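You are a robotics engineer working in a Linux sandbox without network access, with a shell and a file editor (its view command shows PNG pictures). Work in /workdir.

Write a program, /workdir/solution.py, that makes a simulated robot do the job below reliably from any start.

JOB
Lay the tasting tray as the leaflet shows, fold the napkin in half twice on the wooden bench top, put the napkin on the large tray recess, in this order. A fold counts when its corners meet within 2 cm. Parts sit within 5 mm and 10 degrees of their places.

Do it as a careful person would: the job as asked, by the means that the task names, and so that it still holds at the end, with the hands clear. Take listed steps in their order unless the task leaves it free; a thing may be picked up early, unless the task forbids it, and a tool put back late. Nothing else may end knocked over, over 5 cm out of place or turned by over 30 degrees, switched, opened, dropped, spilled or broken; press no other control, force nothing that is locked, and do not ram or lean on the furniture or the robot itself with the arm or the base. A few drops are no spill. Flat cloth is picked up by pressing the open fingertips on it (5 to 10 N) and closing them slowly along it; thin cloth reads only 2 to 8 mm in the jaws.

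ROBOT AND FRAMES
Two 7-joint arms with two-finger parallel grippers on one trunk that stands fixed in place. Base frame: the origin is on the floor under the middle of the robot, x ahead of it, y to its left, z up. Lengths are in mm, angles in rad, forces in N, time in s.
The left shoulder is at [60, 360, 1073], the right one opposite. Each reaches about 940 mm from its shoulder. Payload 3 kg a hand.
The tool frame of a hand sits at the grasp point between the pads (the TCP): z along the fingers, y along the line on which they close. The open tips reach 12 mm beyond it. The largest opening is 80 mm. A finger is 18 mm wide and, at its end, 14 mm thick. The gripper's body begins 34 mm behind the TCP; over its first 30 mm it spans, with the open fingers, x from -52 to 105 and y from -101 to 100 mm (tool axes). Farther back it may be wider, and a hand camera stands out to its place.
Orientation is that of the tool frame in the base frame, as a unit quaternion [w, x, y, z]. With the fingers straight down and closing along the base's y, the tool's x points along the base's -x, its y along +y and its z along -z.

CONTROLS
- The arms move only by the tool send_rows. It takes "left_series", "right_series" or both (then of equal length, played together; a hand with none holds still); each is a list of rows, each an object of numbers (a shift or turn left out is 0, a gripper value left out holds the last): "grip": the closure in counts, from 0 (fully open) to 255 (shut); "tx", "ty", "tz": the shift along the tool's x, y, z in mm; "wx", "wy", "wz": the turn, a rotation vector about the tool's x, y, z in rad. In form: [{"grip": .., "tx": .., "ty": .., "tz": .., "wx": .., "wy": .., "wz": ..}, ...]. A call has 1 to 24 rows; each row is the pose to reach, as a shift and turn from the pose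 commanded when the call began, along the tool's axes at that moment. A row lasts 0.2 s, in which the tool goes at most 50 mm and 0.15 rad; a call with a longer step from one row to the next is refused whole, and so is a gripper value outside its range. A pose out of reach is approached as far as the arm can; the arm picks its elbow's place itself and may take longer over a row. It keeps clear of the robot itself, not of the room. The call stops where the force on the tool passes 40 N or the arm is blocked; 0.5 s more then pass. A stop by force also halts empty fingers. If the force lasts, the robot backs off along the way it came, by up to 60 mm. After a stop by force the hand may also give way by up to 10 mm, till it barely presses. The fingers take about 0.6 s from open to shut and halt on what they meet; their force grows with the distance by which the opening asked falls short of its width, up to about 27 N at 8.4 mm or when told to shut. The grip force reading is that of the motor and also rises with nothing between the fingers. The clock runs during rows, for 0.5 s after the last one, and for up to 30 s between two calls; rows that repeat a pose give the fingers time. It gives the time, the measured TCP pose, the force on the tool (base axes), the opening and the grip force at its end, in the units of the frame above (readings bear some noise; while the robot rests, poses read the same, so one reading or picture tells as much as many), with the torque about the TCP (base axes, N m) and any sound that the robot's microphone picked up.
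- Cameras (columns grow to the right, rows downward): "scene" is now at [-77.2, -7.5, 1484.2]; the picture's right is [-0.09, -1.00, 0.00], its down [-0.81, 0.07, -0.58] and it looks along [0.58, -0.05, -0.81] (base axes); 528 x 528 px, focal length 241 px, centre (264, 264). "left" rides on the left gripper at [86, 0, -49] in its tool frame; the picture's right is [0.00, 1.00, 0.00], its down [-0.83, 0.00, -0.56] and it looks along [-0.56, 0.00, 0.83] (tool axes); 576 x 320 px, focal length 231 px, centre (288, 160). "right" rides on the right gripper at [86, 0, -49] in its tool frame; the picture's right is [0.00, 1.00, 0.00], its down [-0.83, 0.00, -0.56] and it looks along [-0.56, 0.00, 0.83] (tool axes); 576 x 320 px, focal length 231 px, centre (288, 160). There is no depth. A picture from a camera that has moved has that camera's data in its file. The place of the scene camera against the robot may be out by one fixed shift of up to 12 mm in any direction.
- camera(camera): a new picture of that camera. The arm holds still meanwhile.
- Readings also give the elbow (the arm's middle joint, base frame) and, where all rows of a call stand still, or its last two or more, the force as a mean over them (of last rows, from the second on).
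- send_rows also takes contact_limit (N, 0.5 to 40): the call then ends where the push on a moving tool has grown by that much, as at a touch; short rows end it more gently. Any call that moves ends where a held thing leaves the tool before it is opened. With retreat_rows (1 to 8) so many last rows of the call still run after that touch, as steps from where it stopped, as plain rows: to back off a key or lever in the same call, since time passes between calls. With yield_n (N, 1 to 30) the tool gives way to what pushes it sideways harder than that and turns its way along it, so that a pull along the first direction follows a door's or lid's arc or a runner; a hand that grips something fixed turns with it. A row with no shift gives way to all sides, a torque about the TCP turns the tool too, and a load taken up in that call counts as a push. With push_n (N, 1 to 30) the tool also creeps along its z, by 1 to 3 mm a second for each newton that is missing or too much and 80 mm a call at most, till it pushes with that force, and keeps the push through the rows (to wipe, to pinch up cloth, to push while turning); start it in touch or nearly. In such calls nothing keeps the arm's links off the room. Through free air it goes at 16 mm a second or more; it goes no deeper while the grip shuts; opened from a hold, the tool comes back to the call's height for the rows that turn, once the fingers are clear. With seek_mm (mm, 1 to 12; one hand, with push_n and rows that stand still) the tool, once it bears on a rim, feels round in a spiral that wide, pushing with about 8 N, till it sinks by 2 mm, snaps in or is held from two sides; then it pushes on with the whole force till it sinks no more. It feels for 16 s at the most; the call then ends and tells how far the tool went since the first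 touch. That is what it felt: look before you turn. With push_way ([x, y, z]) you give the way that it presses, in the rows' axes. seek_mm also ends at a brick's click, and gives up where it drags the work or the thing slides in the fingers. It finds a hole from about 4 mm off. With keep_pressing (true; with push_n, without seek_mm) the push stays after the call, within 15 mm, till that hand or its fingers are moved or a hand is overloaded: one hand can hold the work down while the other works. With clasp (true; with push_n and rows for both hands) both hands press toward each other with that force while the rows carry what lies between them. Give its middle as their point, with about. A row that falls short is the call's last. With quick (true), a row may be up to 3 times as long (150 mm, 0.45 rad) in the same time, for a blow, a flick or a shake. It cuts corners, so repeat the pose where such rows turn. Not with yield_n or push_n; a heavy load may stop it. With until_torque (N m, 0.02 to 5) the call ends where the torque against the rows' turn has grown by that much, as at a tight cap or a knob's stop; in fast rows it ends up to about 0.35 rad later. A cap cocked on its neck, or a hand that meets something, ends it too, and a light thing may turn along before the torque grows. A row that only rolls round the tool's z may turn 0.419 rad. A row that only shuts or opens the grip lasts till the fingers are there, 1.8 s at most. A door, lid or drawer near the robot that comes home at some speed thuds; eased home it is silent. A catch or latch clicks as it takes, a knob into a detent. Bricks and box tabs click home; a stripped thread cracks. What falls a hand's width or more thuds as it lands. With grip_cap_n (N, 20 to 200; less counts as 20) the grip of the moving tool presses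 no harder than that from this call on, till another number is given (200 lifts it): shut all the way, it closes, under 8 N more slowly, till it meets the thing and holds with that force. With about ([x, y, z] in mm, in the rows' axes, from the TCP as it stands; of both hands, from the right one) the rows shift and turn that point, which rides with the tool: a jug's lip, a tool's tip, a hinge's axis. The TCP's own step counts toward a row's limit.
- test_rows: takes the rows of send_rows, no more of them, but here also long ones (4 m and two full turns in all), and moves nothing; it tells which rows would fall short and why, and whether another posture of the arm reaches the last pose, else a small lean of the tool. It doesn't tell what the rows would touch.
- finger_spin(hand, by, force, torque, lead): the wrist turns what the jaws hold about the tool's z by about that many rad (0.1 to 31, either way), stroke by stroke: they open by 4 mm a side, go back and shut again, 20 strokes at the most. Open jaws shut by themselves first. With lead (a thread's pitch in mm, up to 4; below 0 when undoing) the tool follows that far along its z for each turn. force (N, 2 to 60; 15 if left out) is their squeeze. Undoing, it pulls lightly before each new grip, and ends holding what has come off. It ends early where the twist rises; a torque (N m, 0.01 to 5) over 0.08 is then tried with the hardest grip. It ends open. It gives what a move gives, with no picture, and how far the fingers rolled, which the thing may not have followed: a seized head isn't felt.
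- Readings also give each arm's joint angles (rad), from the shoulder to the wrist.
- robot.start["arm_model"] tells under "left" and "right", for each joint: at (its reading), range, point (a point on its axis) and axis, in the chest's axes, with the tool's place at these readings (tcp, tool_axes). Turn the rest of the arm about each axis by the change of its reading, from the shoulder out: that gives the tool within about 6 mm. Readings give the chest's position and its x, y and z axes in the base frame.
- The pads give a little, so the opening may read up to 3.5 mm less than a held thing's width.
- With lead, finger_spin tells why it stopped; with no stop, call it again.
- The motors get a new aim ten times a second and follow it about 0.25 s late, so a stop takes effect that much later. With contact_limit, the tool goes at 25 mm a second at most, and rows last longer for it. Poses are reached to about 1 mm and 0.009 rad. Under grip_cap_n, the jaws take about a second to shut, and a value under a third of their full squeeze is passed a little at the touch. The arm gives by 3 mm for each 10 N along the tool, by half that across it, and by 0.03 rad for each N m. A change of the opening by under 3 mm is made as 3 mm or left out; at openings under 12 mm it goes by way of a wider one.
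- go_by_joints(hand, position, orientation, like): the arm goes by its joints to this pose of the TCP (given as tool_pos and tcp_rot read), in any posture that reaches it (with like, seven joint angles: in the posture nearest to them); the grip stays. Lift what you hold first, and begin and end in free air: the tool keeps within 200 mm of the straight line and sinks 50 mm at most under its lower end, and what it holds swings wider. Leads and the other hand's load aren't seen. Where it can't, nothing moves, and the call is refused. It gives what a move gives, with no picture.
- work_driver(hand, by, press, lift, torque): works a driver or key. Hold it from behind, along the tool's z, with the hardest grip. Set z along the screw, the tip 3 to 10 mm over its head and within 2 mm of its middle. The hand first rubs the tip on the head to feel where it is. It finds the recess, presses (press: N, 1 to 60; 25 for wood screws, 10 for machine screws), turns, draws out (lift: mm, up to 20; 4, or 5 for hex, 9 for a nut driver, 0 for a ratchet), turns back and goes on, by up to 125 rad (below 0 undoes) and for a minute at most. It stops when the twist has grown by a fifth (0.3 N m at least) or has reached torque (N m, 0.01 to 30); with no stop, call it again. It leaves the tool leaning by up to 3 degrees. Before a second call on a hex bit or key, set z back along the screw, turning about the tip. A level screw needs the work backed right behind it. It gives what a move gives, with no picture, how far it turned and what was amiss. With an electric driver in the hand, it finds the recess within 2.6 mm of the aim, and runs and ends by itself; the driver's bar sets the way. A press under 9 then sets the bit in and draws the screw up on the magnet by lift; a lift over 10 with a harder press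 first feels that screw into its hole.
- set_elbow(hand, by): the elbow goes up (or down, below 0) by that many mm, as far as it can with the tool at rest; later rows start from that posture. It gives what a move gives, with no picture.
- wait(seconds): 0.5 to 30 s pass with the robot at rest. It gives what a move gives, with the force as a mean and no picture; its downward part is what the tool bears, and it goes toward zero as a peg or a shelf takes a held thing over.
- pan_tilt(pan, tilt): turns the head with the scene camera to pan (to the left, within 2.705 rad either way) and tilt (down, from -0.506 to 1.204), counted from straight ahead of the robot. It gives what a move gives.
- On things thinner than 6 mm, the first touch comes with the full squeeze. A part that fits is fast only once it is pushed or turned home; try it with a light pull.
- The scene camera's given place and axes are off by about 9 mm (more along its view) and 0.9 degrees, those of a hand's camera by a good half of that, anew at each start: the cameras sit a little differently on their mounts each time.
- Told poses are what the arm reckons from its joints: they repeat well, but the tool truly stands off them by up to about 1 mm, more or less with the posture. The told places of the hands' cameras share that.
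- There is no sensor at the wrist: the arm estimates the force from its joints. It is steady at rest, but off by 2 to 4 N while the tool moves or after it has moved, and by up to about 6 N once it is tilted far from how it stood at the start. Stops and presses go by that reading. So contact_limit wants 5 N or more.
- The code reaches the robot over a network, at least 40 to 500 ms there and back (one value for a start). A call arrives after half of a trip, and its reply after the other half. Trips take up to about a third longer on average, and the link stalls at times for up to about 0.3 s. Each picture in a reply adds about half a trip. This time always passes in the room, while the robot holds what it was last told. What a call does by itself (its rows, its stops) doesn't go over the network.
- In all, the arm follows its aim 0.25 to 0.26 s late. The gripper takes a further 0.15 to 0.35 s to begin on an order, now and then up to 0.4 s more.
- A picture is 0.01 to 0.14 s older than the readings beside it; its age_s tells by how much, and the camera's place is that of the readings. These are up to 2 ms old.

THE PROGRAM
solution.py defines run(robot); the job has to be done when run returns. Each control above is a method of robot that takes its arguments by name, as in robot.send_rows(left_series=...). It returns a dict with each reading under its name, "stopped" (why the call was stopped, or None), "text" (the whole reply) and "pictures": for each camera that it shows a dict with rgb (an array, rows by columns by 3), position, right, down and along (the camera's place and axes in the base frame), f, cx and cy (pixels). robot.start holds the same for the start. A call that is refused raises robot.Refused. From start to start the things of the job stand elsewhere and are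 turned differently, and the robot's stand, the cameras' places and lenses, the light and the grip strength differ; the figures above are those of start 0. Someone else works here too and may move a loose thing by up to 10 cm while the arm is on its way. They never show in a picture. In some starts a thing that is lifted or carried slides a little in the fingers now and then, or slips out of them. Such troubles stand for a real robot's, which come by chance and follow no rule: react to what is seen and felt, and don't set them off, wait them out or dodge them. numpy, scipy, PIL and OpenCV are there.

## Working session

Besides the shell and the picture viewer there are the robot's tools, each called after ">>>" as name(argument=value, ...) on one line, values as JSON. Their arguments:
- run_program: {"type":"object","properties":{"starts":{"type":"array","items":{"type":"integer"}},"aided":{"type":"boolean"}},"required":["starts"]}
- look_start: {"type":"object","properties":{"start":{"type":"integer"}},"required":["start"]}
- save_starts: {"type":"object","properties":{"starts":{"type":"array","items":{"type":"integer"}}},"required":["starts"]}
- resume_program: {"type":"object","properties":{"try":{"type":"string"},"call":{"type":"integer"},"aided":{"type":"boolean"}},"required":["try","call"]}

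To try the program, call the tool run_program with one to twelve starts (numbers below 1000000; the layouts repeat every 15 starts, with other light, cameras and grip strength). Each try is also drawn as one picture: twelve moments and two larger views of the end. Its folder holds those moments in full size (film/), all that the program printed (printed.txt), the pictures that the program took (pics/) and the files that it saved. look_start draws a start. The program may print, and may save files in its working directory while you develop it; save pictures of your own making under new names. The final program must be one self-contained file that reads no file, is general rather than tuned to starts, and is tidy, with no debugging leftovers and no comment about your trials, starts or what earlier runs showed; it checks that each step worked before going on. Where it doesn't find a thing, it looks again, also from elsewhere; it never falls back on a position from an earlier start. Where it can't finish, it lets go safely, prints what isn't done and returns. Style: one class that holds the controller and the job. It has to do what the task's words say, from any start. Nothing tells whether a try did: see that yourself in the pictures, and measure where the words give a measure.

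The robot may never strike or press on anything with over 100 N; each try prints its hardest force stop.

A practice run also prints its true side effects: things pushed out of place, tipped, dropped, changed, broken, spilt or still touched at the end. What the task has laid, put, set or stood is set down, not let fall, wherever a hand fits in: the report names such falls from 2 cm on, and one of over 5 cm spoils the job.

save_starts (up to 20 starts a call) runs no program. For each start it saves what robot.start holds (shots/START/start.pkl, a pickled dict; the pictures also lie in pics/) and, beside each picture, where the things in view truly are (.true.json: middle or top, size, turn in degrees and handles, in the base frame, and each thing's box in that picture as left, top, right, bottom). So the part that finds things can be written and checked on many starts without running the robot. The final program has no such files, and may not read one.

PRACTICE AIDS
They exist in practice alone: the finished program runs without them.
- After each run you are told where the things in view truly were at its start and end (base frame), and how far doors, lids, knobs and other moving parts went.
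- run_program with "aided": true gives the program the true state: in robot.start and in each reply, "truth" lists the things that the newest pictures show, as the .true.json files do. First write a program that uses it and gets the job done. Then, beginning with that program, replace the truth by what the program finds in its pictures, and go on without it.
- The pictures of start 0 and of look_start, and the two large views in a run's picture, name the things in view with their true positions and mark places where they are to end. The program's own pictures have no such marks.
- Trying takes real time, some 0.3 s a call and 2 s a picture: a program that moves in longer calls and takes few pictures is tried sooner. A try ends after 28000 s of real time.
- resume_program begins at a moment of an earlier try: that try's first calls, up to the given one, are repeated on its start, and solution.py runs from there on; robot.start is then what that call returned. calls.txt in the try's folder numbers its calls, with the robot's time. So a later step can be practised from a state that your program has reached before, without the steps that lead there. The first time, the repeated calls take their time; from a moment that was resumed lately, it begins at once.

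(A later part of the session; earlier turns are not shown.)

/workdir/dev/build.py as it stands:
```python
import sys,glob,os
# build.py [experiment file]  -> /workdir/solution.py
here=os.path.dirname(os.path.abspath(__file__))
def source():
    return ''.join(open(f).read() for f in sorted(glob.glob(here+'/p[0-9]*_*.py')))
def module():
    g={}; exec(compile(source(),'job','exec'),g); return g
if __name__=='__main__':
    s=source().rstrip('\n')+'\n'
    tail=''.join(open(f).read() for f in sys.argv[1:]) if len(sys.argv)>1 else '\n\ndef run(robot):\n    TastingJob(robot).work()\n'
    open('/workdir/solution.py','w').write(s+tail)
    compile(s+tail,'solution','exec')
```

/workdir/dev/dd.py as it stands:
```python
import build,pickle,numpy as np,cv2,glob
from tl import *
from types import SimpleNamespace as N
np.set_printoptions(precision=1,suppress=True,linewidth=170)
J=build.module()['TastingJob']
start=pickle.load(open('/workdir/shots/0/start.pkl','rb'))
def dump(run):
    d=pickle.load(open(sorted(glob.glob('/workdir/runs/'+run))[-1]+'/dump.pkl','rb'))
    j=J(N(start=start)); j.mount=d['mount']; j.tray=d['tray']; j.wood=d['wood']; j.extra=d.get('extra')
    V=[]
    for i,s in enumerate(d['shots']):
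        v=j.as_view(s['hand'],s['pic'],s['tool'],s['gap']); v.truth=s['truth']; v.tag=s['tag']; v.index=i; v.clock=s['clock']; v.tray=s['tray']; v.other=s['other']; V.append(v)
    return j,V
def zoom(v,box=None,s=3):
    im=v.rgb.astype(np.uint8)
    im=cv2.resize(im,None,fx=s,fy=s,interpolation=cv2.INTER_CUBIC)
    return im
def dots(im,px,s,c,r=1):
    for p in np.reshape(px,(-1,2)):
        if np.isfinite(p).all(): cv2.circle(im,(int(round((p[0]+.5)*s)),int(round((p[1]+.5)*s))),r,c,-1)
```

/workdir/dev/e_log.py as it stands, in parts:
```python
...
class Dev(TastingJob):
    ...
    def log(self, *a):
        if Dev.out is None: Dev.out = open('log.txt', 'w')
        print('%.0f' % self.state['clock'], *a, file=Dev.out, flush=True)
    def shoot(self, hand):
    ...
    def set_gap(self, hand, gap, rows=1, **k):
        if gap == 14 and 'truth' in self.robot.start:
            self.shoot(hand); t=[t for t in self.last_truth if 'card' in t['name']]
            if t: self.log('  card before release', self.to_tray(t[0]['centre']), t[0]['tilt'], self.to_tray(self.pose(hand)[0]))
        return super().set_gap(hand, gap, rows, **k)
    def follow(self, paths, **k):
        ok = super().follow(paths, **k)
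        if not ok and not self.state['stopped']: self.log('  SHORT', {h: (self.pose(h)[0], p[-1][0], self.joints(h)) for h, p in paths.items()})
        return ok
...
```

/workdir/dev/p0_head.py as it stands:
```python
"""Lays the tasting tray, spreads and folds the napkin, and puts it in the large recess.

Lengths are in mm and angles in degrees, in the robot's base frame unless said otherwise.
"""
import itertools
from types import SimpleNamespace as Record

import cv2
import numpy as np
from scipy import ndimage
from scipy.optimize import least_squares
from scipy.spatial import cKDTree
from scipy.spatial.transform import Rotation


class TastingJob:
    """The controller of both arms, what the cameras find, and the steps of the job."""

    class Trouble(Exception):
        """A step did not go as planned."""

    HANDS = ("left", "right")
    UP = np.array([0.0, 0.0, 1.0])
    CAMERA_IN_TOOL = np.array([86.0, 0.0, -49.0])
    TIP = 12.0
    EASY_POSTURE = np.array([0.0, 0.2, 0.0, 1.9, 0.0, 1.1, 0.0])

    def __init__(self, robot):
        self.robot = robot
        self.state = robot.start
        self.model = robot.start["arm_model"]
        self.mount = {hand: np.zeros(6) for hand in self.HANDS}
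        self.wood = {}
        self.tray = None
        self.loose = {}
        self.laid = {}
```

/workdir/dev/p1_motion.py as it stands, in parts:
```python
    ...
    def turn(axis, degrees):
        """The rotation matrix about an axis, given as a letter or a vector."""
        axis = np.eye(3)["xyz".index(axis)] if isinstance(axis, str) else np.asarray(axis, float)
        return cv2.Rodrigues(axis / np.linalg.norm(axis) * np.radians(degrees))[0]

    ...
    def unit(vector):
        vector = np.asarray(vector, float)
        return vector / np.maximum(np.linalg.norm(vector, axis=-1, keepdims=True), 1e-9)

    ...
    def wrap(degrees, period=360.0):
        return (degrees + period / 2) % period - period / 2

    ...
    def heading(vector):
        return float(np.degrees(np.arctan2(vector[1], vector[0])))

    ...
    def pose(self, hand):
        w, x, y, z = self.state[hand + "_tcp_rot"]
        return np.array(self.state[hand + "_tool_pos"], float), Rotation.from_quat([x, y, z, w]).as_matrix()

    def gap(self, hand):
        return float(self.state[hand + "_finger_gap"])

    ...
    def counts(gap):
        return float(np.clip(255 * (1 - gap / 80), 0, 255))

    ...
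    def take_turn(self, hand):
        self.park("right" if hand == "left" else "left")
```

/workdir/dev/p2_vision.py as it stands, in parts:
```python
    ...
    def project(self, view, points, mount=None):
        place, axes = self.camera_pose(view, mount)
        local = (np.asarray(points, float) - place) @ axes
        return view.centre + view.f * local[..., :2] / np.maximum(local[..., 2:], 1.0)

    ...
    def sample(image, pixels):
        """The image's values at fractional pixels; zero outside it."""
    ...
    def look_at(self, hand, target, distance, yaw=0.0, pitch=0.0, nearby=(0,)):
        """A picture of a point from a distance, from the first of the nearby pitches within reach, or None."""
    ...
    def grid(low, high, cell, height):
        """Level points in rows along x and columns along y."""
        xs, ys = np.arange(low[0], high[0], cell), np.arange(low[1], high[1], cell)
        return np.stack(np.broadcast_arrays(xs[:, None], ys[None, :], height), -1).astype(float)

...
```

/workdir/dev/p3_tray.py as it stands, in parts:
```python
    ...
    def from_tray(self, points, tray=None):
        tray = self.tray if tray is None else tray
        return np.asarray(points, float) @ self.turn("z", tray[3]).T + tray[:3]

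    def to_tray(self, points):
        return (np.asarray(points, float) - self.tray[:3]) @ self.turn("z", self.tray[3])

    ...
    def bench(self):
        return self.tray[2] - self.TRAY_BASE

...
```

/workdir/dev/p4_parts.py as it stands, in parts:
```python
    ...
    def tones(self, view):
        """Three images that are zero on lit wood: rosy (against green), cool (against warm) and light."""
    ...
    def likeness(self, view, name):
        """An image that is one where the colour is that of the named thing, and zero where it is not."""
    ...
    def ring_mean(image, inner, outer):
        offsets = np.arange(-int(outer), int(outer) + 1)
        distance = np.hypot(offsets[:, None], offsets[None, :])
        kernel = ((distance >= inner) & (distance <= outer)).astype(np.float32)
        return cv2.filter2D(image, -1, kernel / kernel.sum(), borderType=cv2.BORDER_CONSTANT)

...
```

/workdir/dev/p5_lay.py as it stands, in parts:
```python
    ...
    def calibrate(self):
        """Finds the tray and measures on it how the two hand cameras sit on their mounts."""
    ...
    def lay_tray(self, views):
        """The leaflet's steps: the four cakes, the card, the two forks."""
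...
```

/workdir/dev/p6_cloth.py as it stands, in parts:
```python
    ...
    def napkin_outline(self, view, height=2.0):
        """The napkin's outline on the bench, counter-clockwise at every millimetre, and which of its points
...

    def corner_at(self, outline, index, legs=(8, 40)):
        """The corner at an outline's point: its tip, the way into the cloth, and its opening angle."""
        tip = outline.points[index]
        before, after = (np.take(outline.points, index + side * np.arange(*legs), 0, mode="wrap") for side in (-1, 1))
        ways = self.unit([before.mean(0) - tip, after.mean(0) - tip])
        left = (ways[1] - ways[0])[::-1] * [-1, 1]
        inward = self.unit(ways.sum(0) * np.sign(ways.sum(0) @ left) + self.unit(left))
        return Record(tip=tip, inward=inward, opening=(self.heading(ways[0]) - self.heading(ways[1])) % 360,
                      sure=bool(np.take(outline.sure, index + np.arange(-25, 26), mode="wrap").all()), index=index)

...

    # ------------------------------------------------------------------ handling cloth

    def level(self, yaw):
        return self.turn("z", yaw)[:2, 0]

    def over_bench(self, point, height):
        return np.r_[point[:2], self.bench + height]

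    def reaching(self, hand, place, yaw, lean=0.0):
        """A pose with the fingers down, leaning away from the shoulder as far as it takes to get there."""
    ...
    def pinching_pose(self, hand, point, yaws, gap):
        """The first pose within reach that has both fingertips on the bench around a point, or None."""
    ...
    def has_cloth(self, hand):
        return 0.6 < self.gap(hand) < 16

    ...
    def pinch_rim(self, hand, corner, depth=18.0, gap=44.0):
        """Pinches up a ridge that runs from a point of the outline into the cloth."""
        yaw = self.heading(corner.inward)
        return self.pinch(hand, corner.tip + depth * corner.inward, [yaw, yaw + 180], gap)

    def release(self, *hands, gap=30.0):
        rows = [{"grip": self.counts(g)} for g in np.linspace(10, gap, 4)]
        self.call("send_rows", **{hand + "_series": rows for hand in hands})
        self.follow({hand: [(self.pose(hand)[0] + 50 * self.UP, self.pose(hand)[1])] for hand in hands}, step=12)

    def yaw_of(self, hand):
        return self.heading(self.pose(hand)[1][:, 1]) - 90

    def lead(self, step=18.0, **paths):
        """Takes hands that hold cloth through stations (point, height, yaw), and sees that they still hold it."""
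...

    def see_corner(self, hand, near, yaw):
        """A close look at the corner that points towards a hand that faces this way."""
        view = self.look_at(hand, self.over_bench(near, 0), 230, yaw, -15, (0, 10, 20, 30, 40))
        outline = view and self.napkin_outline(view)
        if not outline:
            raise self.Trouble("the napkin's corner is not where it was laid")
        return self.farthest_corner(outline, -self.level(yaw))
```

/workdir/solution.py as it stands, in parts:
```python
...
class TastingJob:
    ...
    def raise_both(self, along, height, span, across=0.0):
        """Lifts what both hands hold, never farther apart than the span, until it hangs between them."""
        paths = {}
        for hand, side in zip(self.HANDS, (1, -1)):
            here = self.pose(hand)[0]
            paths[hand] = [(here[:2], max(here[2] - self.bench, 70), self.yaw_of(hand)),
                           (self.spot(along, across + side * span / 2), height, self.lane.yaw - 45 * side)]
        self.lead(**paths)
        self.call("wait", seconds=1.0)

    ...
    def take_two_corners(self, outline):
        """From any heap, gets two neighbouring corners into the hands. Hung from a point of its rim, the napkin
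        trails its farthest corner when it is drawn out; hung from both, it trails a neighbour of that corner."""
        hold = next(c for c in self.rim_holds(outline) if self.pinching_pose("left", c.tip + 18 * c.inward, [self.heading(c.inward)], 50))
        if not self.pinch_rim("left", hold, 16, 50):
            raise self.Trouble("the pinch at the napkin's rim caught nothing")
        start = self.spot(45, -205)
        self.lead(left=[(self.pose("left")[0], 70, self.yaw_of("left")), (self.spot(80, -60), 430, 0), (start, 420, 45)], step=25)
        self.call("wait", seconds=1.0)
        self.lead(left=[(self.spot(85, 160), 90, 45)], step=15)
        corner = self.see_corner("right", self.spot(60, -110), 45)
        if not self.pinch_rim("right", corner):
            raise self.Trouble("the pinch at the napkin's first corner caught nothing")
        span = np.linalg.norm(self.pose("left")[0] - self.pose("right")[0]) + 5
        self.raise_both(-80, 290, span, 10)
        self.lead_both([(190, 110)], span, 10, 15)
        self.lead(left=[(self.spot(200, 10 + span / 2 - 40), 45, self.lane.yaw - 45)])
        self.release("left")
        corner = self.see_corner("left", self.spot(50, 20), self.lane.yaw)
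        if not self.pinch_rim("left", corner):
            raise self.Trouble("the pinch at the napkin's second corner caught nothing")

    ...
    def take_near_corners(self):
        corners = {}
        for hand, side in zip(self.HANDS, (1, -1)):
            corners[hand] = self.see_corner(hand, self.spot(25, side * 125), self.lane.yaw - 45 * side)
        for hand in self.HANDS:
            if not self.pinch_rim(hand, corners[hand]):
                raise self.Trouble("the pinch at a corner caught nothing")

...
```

View /tmp/a.png

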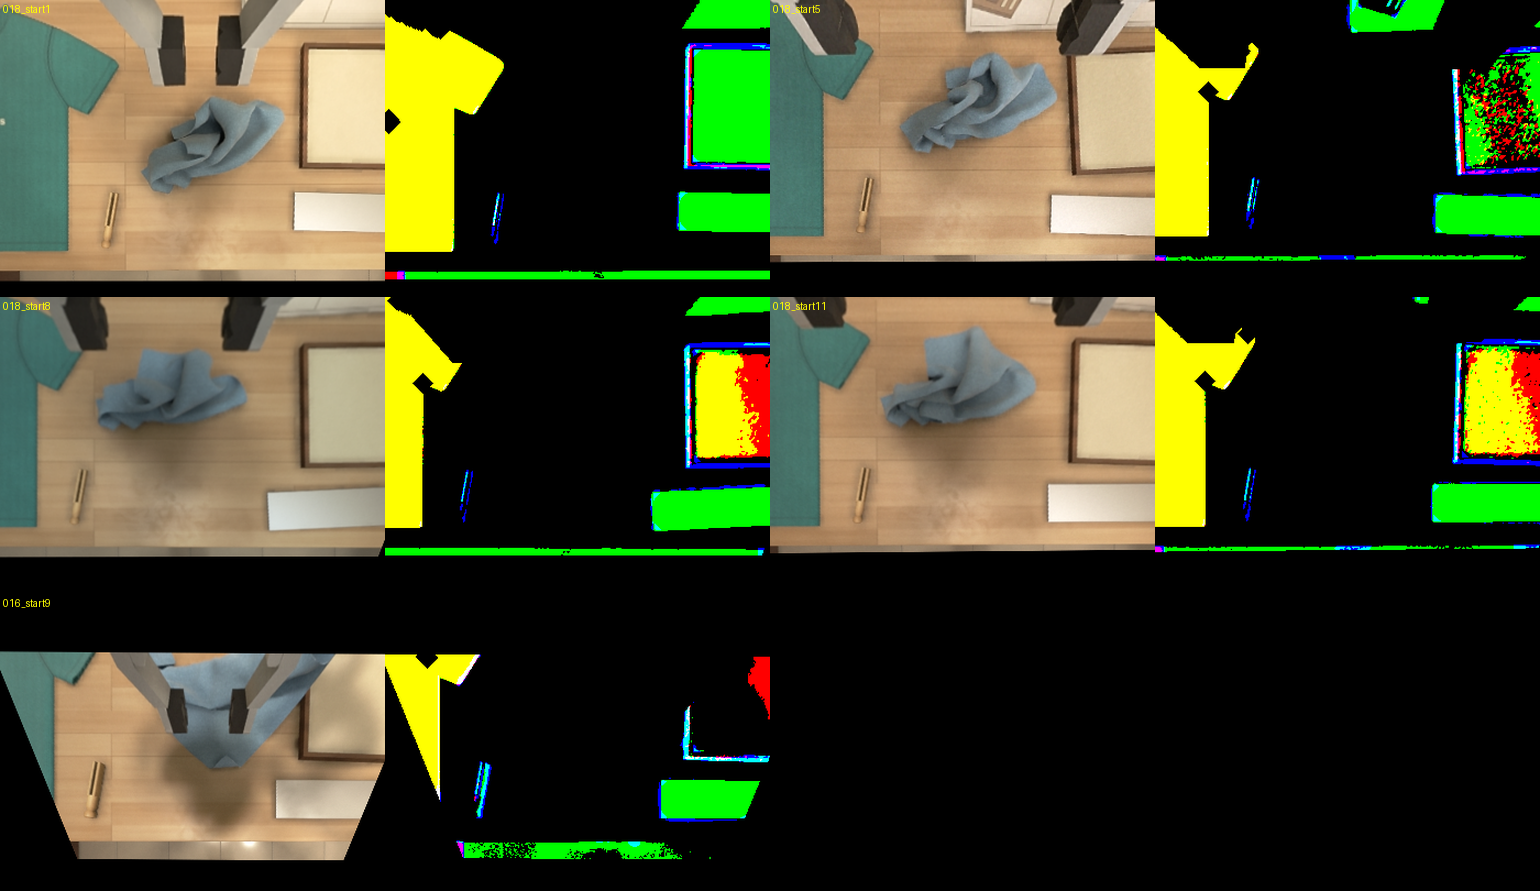

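```bash
cd /workdir/dev; python3 - <<'EOF'
s=open('p6_cloth.py').read()
a=s.index('    def corner_at('); b=s.index('    # ------------------------------------------------------------------ handling cloth')
s=s[:a]+'''    def corner_at(self, outline, index, legs=(10, 45)):
        """The corner at an outline's point: its tip, the way into the cloth, its opening angle, and whether
        it is clean, that is square, sharp and in full view."""
        point = outline.points[index]
        sides = [np.take(outline.points, index + side * np.arange(*legs), 0, mode="wrap") for side in (-1, 1)]
        ways = self.unit([side[len(side) // 2:].mean(0) - side[:len(side) // 2].mean(0) for side in sides])
        opening = (self.heading(ways[0]) - self.heading(ways[1])) % 360
        inward = self.level(self.heading(ways[1]) + opening / 2)
        tip, blunt = point, np.inf
        if 40 < opening < 140:
            meeting = sides[0].mean(0) + ways[0] * np.linalg.solve(ways.T, sides[1].mean(0) - sides[0].mean(0))[0]
            blunt = np.linalg.norm(outline.points - meeting, axis=1).min()
            tip = meeting if blunt < 6 else point
        sure = bool(np.take(outline.sure, index + np.arange(-25, 26), mode="wrap").all())
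        return Record(tip=tip, inward=inward, opening=opening, index=index, sure=sure, blunt=blunt,
                      clean=sure and blunt < 6 and 68 < opening < 112)

    def farthest_corner(self, outline, way):
        return self.corner_at(outline, int(np.argmax(outline.points @ np.asarray(way, float)[:2])))

    def corners(self, outline):
        """All corners that stand out from an outline."""
        ahead, behind = (np.roll(outline.points, shift, 0) - outline.points for shift in (-22, 22))
        sharpness = np.where(ahead[:, 0] * behind[:, 1] > ahead[:, 1] * behind[:, 0],
                             np.linalg.norm(ahead + behind, axis=1), 0)
        peaks = (sharpness == ndimage.maximum_filter1d(sharpness, 35, mode="wrap")) & (sharpness > 16)
        return [self.corner_at(outline, int(index)) for index in np.flatnonzero(peaks)]

    def crookedness(self, outline, first, last):
        """How far a stretch of an outline strays from the straight line between its ends."""
        points = np.take(outline.points, np.arange(min(first, last), max(first, last) + 1), 0, mode="wrap")
        return float(np.abs((points - points[0]) @ self.level(self.heading(points[-1] - points[0]) + 90)).max())

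    def lowest_point(self):
        """The lowest point of the napkin that hangs from the left hand, as the right hand sees it from the side."""
        top = self.pose("left")[0]
        self.set_gap("right", 80)
        view = self.look_at("right", self.over_bench(top, 150), 320, 85, 42, (0, -10, -20))
        if view is None:
            raise self.Trouble("the right hand cannot look at the hanging napkin")
        sideways = np.cross(self.unit((top - view.place) * [1, 1, 0]), self.UP)
        across, down = np.meshgrid(np.arange(-160, 161, 2.0), np.arange(130, top[2] - self.bench, 2.0))
        points = top + across[..., None] * sideways - down[..., None] * self.UP
        cloth = self.sample(self.likeness(view, "napkin") * view.clear, self.project(view, points)) > 0.4
        labels, count = ndimage.label(ndimage.binary_opening(cloth, iterations=2))
        if count == 0:
            raise self.Trouble("the napkin does not hang from the fingers")
        cells = points[labels == 1 + np.argmax(np.bincount(labels.ravel())[1:])]
        return cells[cells[:, 2] < cells[:, 2].min() + 5].mean(0) - 4 * self.UP

'''+s[b:]
a=s.index('    def see_corner(')
s=s[:a]+'''    def see_corner(self, hand, near, yaw):
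        """A close look at the corner that points towards a hand that faces this way."""
        self.set_gap(hand, 80)
        for _ in range(2):
            view = self.look_at(hand, self.over_bench(near, 0), 230, yaw, -15, (0, 10, 20, 30, 40))
            outline = view and self.napkin_outline(view)
            if not outline:
                break
            corner = self.farthest_corner(outline, -self.level(yaw))
            if corner.sure:
                return corner
            near = corner.tip
        raise self.Trouble("the napkin's corner is not where it was laid")

'''
open('p6_cloth.py','w').write(s)
EOF
cat > p7_fold.py <<'EOF'
    # ------------------------------------------------------------------ spreading the napkin

    SIDE = 300.0
    # The napkin is drawn out aslant, as the right hand reaches only the near right of the free bench.
    LANE_YAW = -42.0

    def find_lane(self, view):
        """Chooses the stretch of bare bench on which the napkin is drawn out and folded."""
        cell = 2.0
        cells = self.grid(self.tray[:2] + [-400, 60], self.tray[:2] + [220, 860], cell, self.bench + 2)
        pixels = self.project(view, cells)
        seen = self.sample(view.clear, pixels) > 0.99
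        rosy, cool, light = np.moveaxis(self.sample(self.tones(view), pixels), -1, 0)
        napkin = ndimage.binary_opening(self.sample(self.likeness(view, "napkin"), pixels) > 0.3, iterations=3)
        napkin = ndimage.binary_dilation(ndimage.binary_fill_holes(napkin), iterations=14)
        rough = np.abs(light - ndimage.median_filter(light, 15)) > 0.2
        taken = ((np.abs(rosy) > 0.07) | (np.abs(cool) > 0.13) | rough) & seen & ~napkin
        taken = self.ring_mean(taken.astype(np.float32), 0, 4) > 0.15
        taken |= (np.abs(self.to_tray(cells)[..., :2]) < self.TRAY_HALF).all(-1) | (np.cumsum(seen, 0) == 0)
        crowding = np.clip(1 - ndimage.distance_transform_edt(~taken) * cell / 25, 0, 1).astype(np.float32)
        patch = self.grid((-250, -250), (251, 251), cell, 0.0) @ self.turn("z", self.LANE_YAW)
        needed = (np.abs(patch[..., 0] - 75) < 105) & (np.abs(patch[..., 1]) < self.SIDE / 2)
        cost = cv2.filter2D(crowding, -1, needed.astype(np.float32), borderType=cv2.BORDER_REPLICATE)
        cost += 0.5 * cells[..., 0] + 0.3 * cells[..., 1]
        self.lane = cells[np.unravel_index(np.argmin(cost), cost.shape)][:2]

    def spot(self, along, across):
        """A point of the lane: along the way that the napkin is drawn out, and to the left of it."""
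        return self.lane + along * self.level(self.LANE_YAW) + across * self.level(self.LANE_YAW + 90)

    def lead_both(self, stations, span, across=0.0, step=18.0):
        """Takes both hands through stations (along, height) of the lane, a span apart."""
        self.lead(step, **{hand: [(self.spot(along, across + side * span / 2), height, self.LANE_YAW - 45 * side)
                                  for along, height in stations] for hand, side in zip(self.HANDS, (1, -1))})

    def raise_both(self, along, height, span, across=0.0):
        """Lifts what both hands hold, never farther apart than the span, until it hangs between them."""
        paths = {}
        for hand, side in zip(self.HANDS, (1, -1)):
            here = self.pose(hand)[0]
            paths[hand] = [(here[:2], max(here[2] - self.bench, 70), self.yaw_of(hand)),
                           (self.spot(along, across + side * span / 2), height, self.LANE_YAW - 45 * side)]
        self.lead(**paths)
        self.call("wait", seconds=1.0)

    def survey_napkin(self):
        """The napkin's whole outline, seen from above with both hands out of the way."""
        self.take_turn("left")
        self.set_gap("left", 80)
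        places = [self.from_tray((x, y, 0)) for x, y in ((-55, 430), (-120, 500), (-20, 260), (-150, 250))]
        outline = None
        while places:
            view = self.look_at("left", self.over_bench(places.pop(0), 0), 380, 0, -15, (0, 10, 20))
            if view is None:
                continue
            if self.lane is None:
                self.find_lane(view)
            last, outline = outline, self.napkin_outline(view) or outline
            if outline and (outline.sure.mean() > 0.97 or last):
                break
            if outline:
                places.insert(0, outline.points.mean(0) + [30, 0])
        if outline is None:
            raise self.Trouble("the napkin is not in sight")
        return outline

    def first_holds(self, outline):
        """Where the left hand may take the napkin, the best first, as (place on the rim, on a clean edge):
        on an edge a hand's width from a clean corner, or else at a tip that sticks out far."""
        corners = [corner for corner in self.corners(outline) if corner.sure]
        edges = []
        for corner, side in itertools.product(corners, (-1, 1)):
            crooked = self.crookedness(outline, corner.index + 8 * side, corner.index + 100 * side)
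            if corner.clean and crooked < 9:
                hold = self.corner_at(outline, (corner.index + 85 * side) % len(outline.points), (2, 20))
                edges.append((crooked + abs(corner.opening - 90) / 4, hold))
        yield from ((hold, True) for _, hold in sorted(edges, key=lambda edge: edge[0]))
        middle = outline.points.mean(0)
        for corner in sorted(corners, key=lambda corner: corner.opening / 2 - np.linalg.norm(corner.tip - middle)):
            yield corner, False

    def trail_napkin(self, outline):
        """Lets the napkin hang from the left hand and draws it out, so that its farthest corner trails towards
        the right hand. Tells whether it hangs as it does from an edge near a corner."""
        for hold, on_edge in itertools.islice((entry for entry in self.first_holds(outline) if self.pinching_pose(
                "left", entry[0].tip + 18 * entry[0].inward, self.heading(entry[0].inward) + np.array([0, 180]), 44)), 1):
            if not self.pinch_rim("left", hold, 15 if on_edge else 20):
                raise self.Trouble("the pinch at the napkin's rim caught nothing")
            break
        else:
            raise self.Trouble("the napkin is out of reach")
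        start, way, yaw = self.spot(45, -190), self.level(self.LANE_YAW + 82), self.LANE_YAW - 45
        here = self.pose("left")[0][:2]
        self.lead(25, left=[(here, 70, self.yaw_of("left")), (self.spot(80, -40), 400, (self.yaw_of("left") + yaw) / 2), (start, 470, yaw)])
        self.call("wait", seconds=1.0)
        tip = self.lowest_point()
        length = self.pose("left")[0][2] - tip[2]
        start = start - (tip - self.pose("left")[0])[:2]
        laid = min(length - 70, 265)
        self.lead(15, left=[(start, length + 12, yaw), (start + 130 * way, length - 55, yaw),
                            (start + (1.25 * laid + 10) * way, length - laid, yaw)])
        return 315 < length < 395

    def take_two_corners(self):
        """With the napkin trailing from the left hand, gets two neighbouring corners into the hands:
        hung from the first hold and from the trailing corner, it trails a neighbour of that corner."""
        corner = self.see_corner("right", self.spot(60, -140), 45)
        if not corner.clean:
            raise self.Trouble("the trailing corner is not clean")
        if not self.pinch_rim("right", corner):
            raise self.Trouble("the pinch at the napkin's first corner caught nothing")
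        span = self.hung - 22
        self.raise_both(-80, 290, span, 10)
        self.lead_both([(40, 195), (190, 110)], span, 10, 15)
        self.lead(left=[(self.spot(200, 10 + span / 2 - 40), 45, self.LANE_YAW - 45)])
        self.release("left")
        corner = self.see_corner("left", self.spot(50, 20), self.LANE_YAW)
        if not self.pinch_rim("left", corner):
            raise self.Trouble("the pinch at the napkin's second corner caught nothing")

    def draw_out(self):
        """Lets the napkin hang from two corners and lays its lower half on the lane."""
        span = self.SIDE - 28
        self.raise_both(-35, 305, span)
        self.lead_both([(65, 235), (175, 145)], span, step=12)
        return span

    def lay_open(self):
        span = self.draw_out()
        self.lead_both([(195, 90), (195, 35)], span - 10)
        self.release(*self.HANDS)

    def near_edge(self, outline):
        """The left and right corner of a whole edge of the napkin that lies straight across the lane, or None."""
        left, right = (self.farthest_corner(outline, self.level(self.LANE_YAW + 180 - 45 * side)) for side in (1, -1))
        length = (right.index - left.index) % len(outline.points)
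        whole = left.clean and right.clean and abs(np.linalg.norm(left.tip - right.tip) - self.SIDE + 6) < 16
        return (left, right) if whole and self.crookedness(outline, left.index, left.index + length) < 14 else None

    def put_napkin_down(self):
        """Lowers the hands that hold the napkin to the lane, and opens both."""
        holders = [hand for hand in self.HANDS if self.has_cloth(hand)]
        if holders:
            self.follow({hand: [self.reaching(hand, self.over_bench(self.pose(hand)[0], 45), self.yaw_of(hand))]
                         for hand in holders}, step=18)
        self.release(*self.HANDS)

    def spread_napkin(self):
        """Works on the napkin until one whole edge of it lies across the lane, and returns that edge's corners."""
        for _ in range(8):
            outline = self.survey_napkin()
            edge = self.near_edge(outline)
            if edge:
                return edge
            try:
                if self.trail_napkin(outline):
                    self.take_two_corners()
                    self.lay_open()
                    continue
            except self.Trouble as trouble:
                self.note(trouble)
            self.put_napkin_down()
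        raise self.Trouble("the napkin could not be spread")

    def first_fold(self, edge):
        corners = {hand: self.see_corner(hand, corner.tip + 25 * corner.inward, self.heading(corner.inward))
                   for hand, corner in zip(self.HANDS, edge)}
        for hand in self.HANDS:
            if not self.pinch_rim(hand, corners[hand]):
                raise self.Trouble("the pinch at a corner caught nothing")
        span = self.draw_out()
        self.lead_both([(170, 130), (65, 65)], span, step=12)
        paths = {}
        for hand, side in zip(self.HANDS, (1, -1)):
            yaw = self.LANE_YAW - 45 * side
            corner = self.farthest_corner(self.napkin_outline(self.shoot(hand)), -self.level(yaw))
            paths[hand] = [(corner.tip + 17 * self.level(yaw), height, yaw) for height in (40, 19)]
        self.lead(8, **paths)
        self.release(*self.HANDS)
EOF
python3 - <<'EOF'
s=open('/workdir/dev/p7_fold.py').read()
s=s.replace("        length = self.pose(\"left\")[0][2] - tip[2]\n","        length = self.hung = self.pose(\"left\")[0][2] - tip[2]\n")
open('/workdir/dev/p7_fold.py','w').write(s)
s=open('/workdir/dev/p0_head.py').read()
s=s.replace("        self.laid = {}\n","        self.laid = {}\n        self.lane = None\n")
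open('/workdir/dev/p0_head.py','w').write(s)
s=open('/workdir/dev/p6_cloth.py').read()
s=s.replace('''        return self.heading(self.pose(hand)[1][:, 1]) - 90
''','''        """The hand's yaw, counted on through the range that its wrist turns through."""
        middle = -50 if hand == "left" else 50
        return middle + self.wrap(self.heading(self.pose(hand)[1][:, 1]) - 90 - middle)
''')
s=s.replace('''        rows = [{"grip": self.counts(g)} for g in np.linspace(10, gap, 4)]
        self.call("send_rows", **{hand + "_series": rows for hand in hands})
''','''        self.call("send_rows", **{hand + "_series": [{"grip": self.counts(max(g, self.gap(hand)))}
                                                     for g in np.linspace(10, gap, 4)] for hand in hands})
''')
open('/workdir/dev/p6_cloth.py','w').write(s)
EOF
cat > e_cloth.py <<'EOF'


class Cl(Dev):
    show_napkin = True
    def note(self, t): self.log('NOTE', t)
    def mark(self, *a):
        self.log('MARK', *a)
    def pinch(self, hand, point, yaws, gap, **k):
        ok = super().pinch(hand, point, yaws, gap, **k)
        p, R = self.pose(hand)
        self.log('pinch', hand, ok, p, 'yaw %.0f pitch %.0f' % (self.yaw_of(hand), np.degrees(np.arcsin(-R[2, 0]))), 'gap', gap, '->', self.gap(hand))
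        self.shoot(hand)
        return ok
    def farthest_corner(self, o, way):
        c = super().farthest_corner(o, way); self.log('corner', c.tip, '%.0f open %.0f blunt %.0f' % (self.heading(c.inward), c.opening, c.blunt), c.sure, c.clean); return c
    def raise_both(self, *a):
        super().raise_both(*a); self.log('raised', a, [self.pose(h)[0] for h in self.HANDS]); self.shoot('left'); self.shoot('right')
    def lowest_point(self):
        p = super().lowest_point(); self.log('hangs', p - self.pose('left')[0]); return p
    def find_lane(self, view):
        super().find_lane(view); self.log('lane', self.lane); self.more = dict(lane=self.lane)
    def call(self, control, **a):
        if 'contact_limit' in a and self.laid and len(self.laid) == 7:
            return TastingJob.call(self, control, **a)
        return super().call(control, **a)
EOF
cat > e_6.py <<'EOF'


def run(robot):
    j = Cl(robot); j.show_napkin = False
    try:
        j.lay_tray(j.calibrate())
        j.log('LAID'); j.show_napkin = True
        edge = j.spread_napkin()
        j.mark('spread')
        j.first_fold(edge)
        j.survey_napkin()
        j.mark('fold1')
    except Exception:
        j.log(traceback.format_exc())
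    j.dump()
EOF
cat > t_lane.py <<'EOF'
from dd import *
import time
for run,by in [('018_start1',370),('018_start5',270),('018_start8',370),('018_start11',370)]:
    j,V=dump(run)
    v=([v for v in V if 'survey' in v.tag] or V)[0]
    t=time.time(); j.find_lane(v); print(run,j.lane-[0,by],j.tray[:2]-[0,by],'%.1fs'%(time.time()-t))
    o=j.napkin_outline(v); print(o.sure.mean(), [(c.tip.round(),round(c.opening),c.clean) for c in j.corners(o)]); print([(h.tip.round(),e) for h,e in j.first_holds(o)], j.near_edge(o))
EOF
python3 t_lane.py
```

```text
018_start1 [689.4 -63.5] [ 841.4 -531.5] 0.2s
1.0 [(array([701., 260.]), 198, False), (array([834.,  85.]), 78, np.False_), (array([864., 212.]), 115, False), (array([805., 283.]), 157, False), (array([761., 320.]), 148, False), (array([718., 330.]), 135, False), (array([703., 320.]), 133, False)]
[(array([834.,  85.]), False), (array([718., 330.]), False), (array([703., 320.]), False), (array([761., 320.]), False), (array([864., 212.]), False), (array([805., 283.]), False), (array([701., 260.]), False)] None
018_start5 [693.3 -91.8] [ 817.3 -559.8] 0.2s
1.0 [(array([749., 144.]), 177, False), (array([837., -56.]), 93, True), (array([901., -20.]), 100, True), (array([919.,  63.]), 101, np.False_), (array([885., 146.]), 79, np.False_), (array([788., 233.]), 92, True), (array([752., 208.]), 125, False)]
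[(array([792.,  18.]), True), (array([828., 158.]), True), (array([837., -56.]), False), (array([788., 233.]), False), (array([901., -20.]), False), (array([752., 208.]), False), (array([919.,  63.]), False), (array([885., 146.]), False), (array([749., 144.]), False)] None
018_start8 [ 693.  -116.7] [ 807.  -588.7] 0.2s
1.0 [(array([768., 297.]), 183, False), (array([818.,  94.]), 79, np.False_), (array([904., 162.]), 98, True), (array([910., 279.]), 90, True), (array([841., 347.]), 143, False), (array([814., 363.]), 152, False), (array([776., 358.]), 85, np.False_)]
[(array([904., 194.]), True), (array([902., 238.]), True), (array([818.,  94.]), False), (array([776., 358.]), False), (array([814., 363.]), False), (array([904., 162.]), False), (array([910., 279.]), False), (array([841., 347.]), False), (array([768., 297.]), False)] None
018_start11 [693.9 -91.9] [ 803.9 -563.9] 0.2s
1.0 [(array([771., 288.]), 201, False), (array([837.,  84.]), 86, np.False_), (array([947., 185.]), 106, True), (array([924., 282.]), 94, True), (array([842., 331.]), 163, False), (array([806., 357.]), 127, False), (array([781., 348.]), 119, False)]
[(array([942., 199.]), True), (array([927., 268.]), True), (array([837.,  84.]), False), (array([781., 348.]), False), (array([806., 357.]), False), (array([947., 185.]), False), (array([924., 282.]), False), (array([842., 331.]), False), (array([771., 288.]), False)] None
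```

```bash
cd /workdir/dev; python3 build.py e_log.py e_cloth.py e_6.py; nproc
```

```text
2
```

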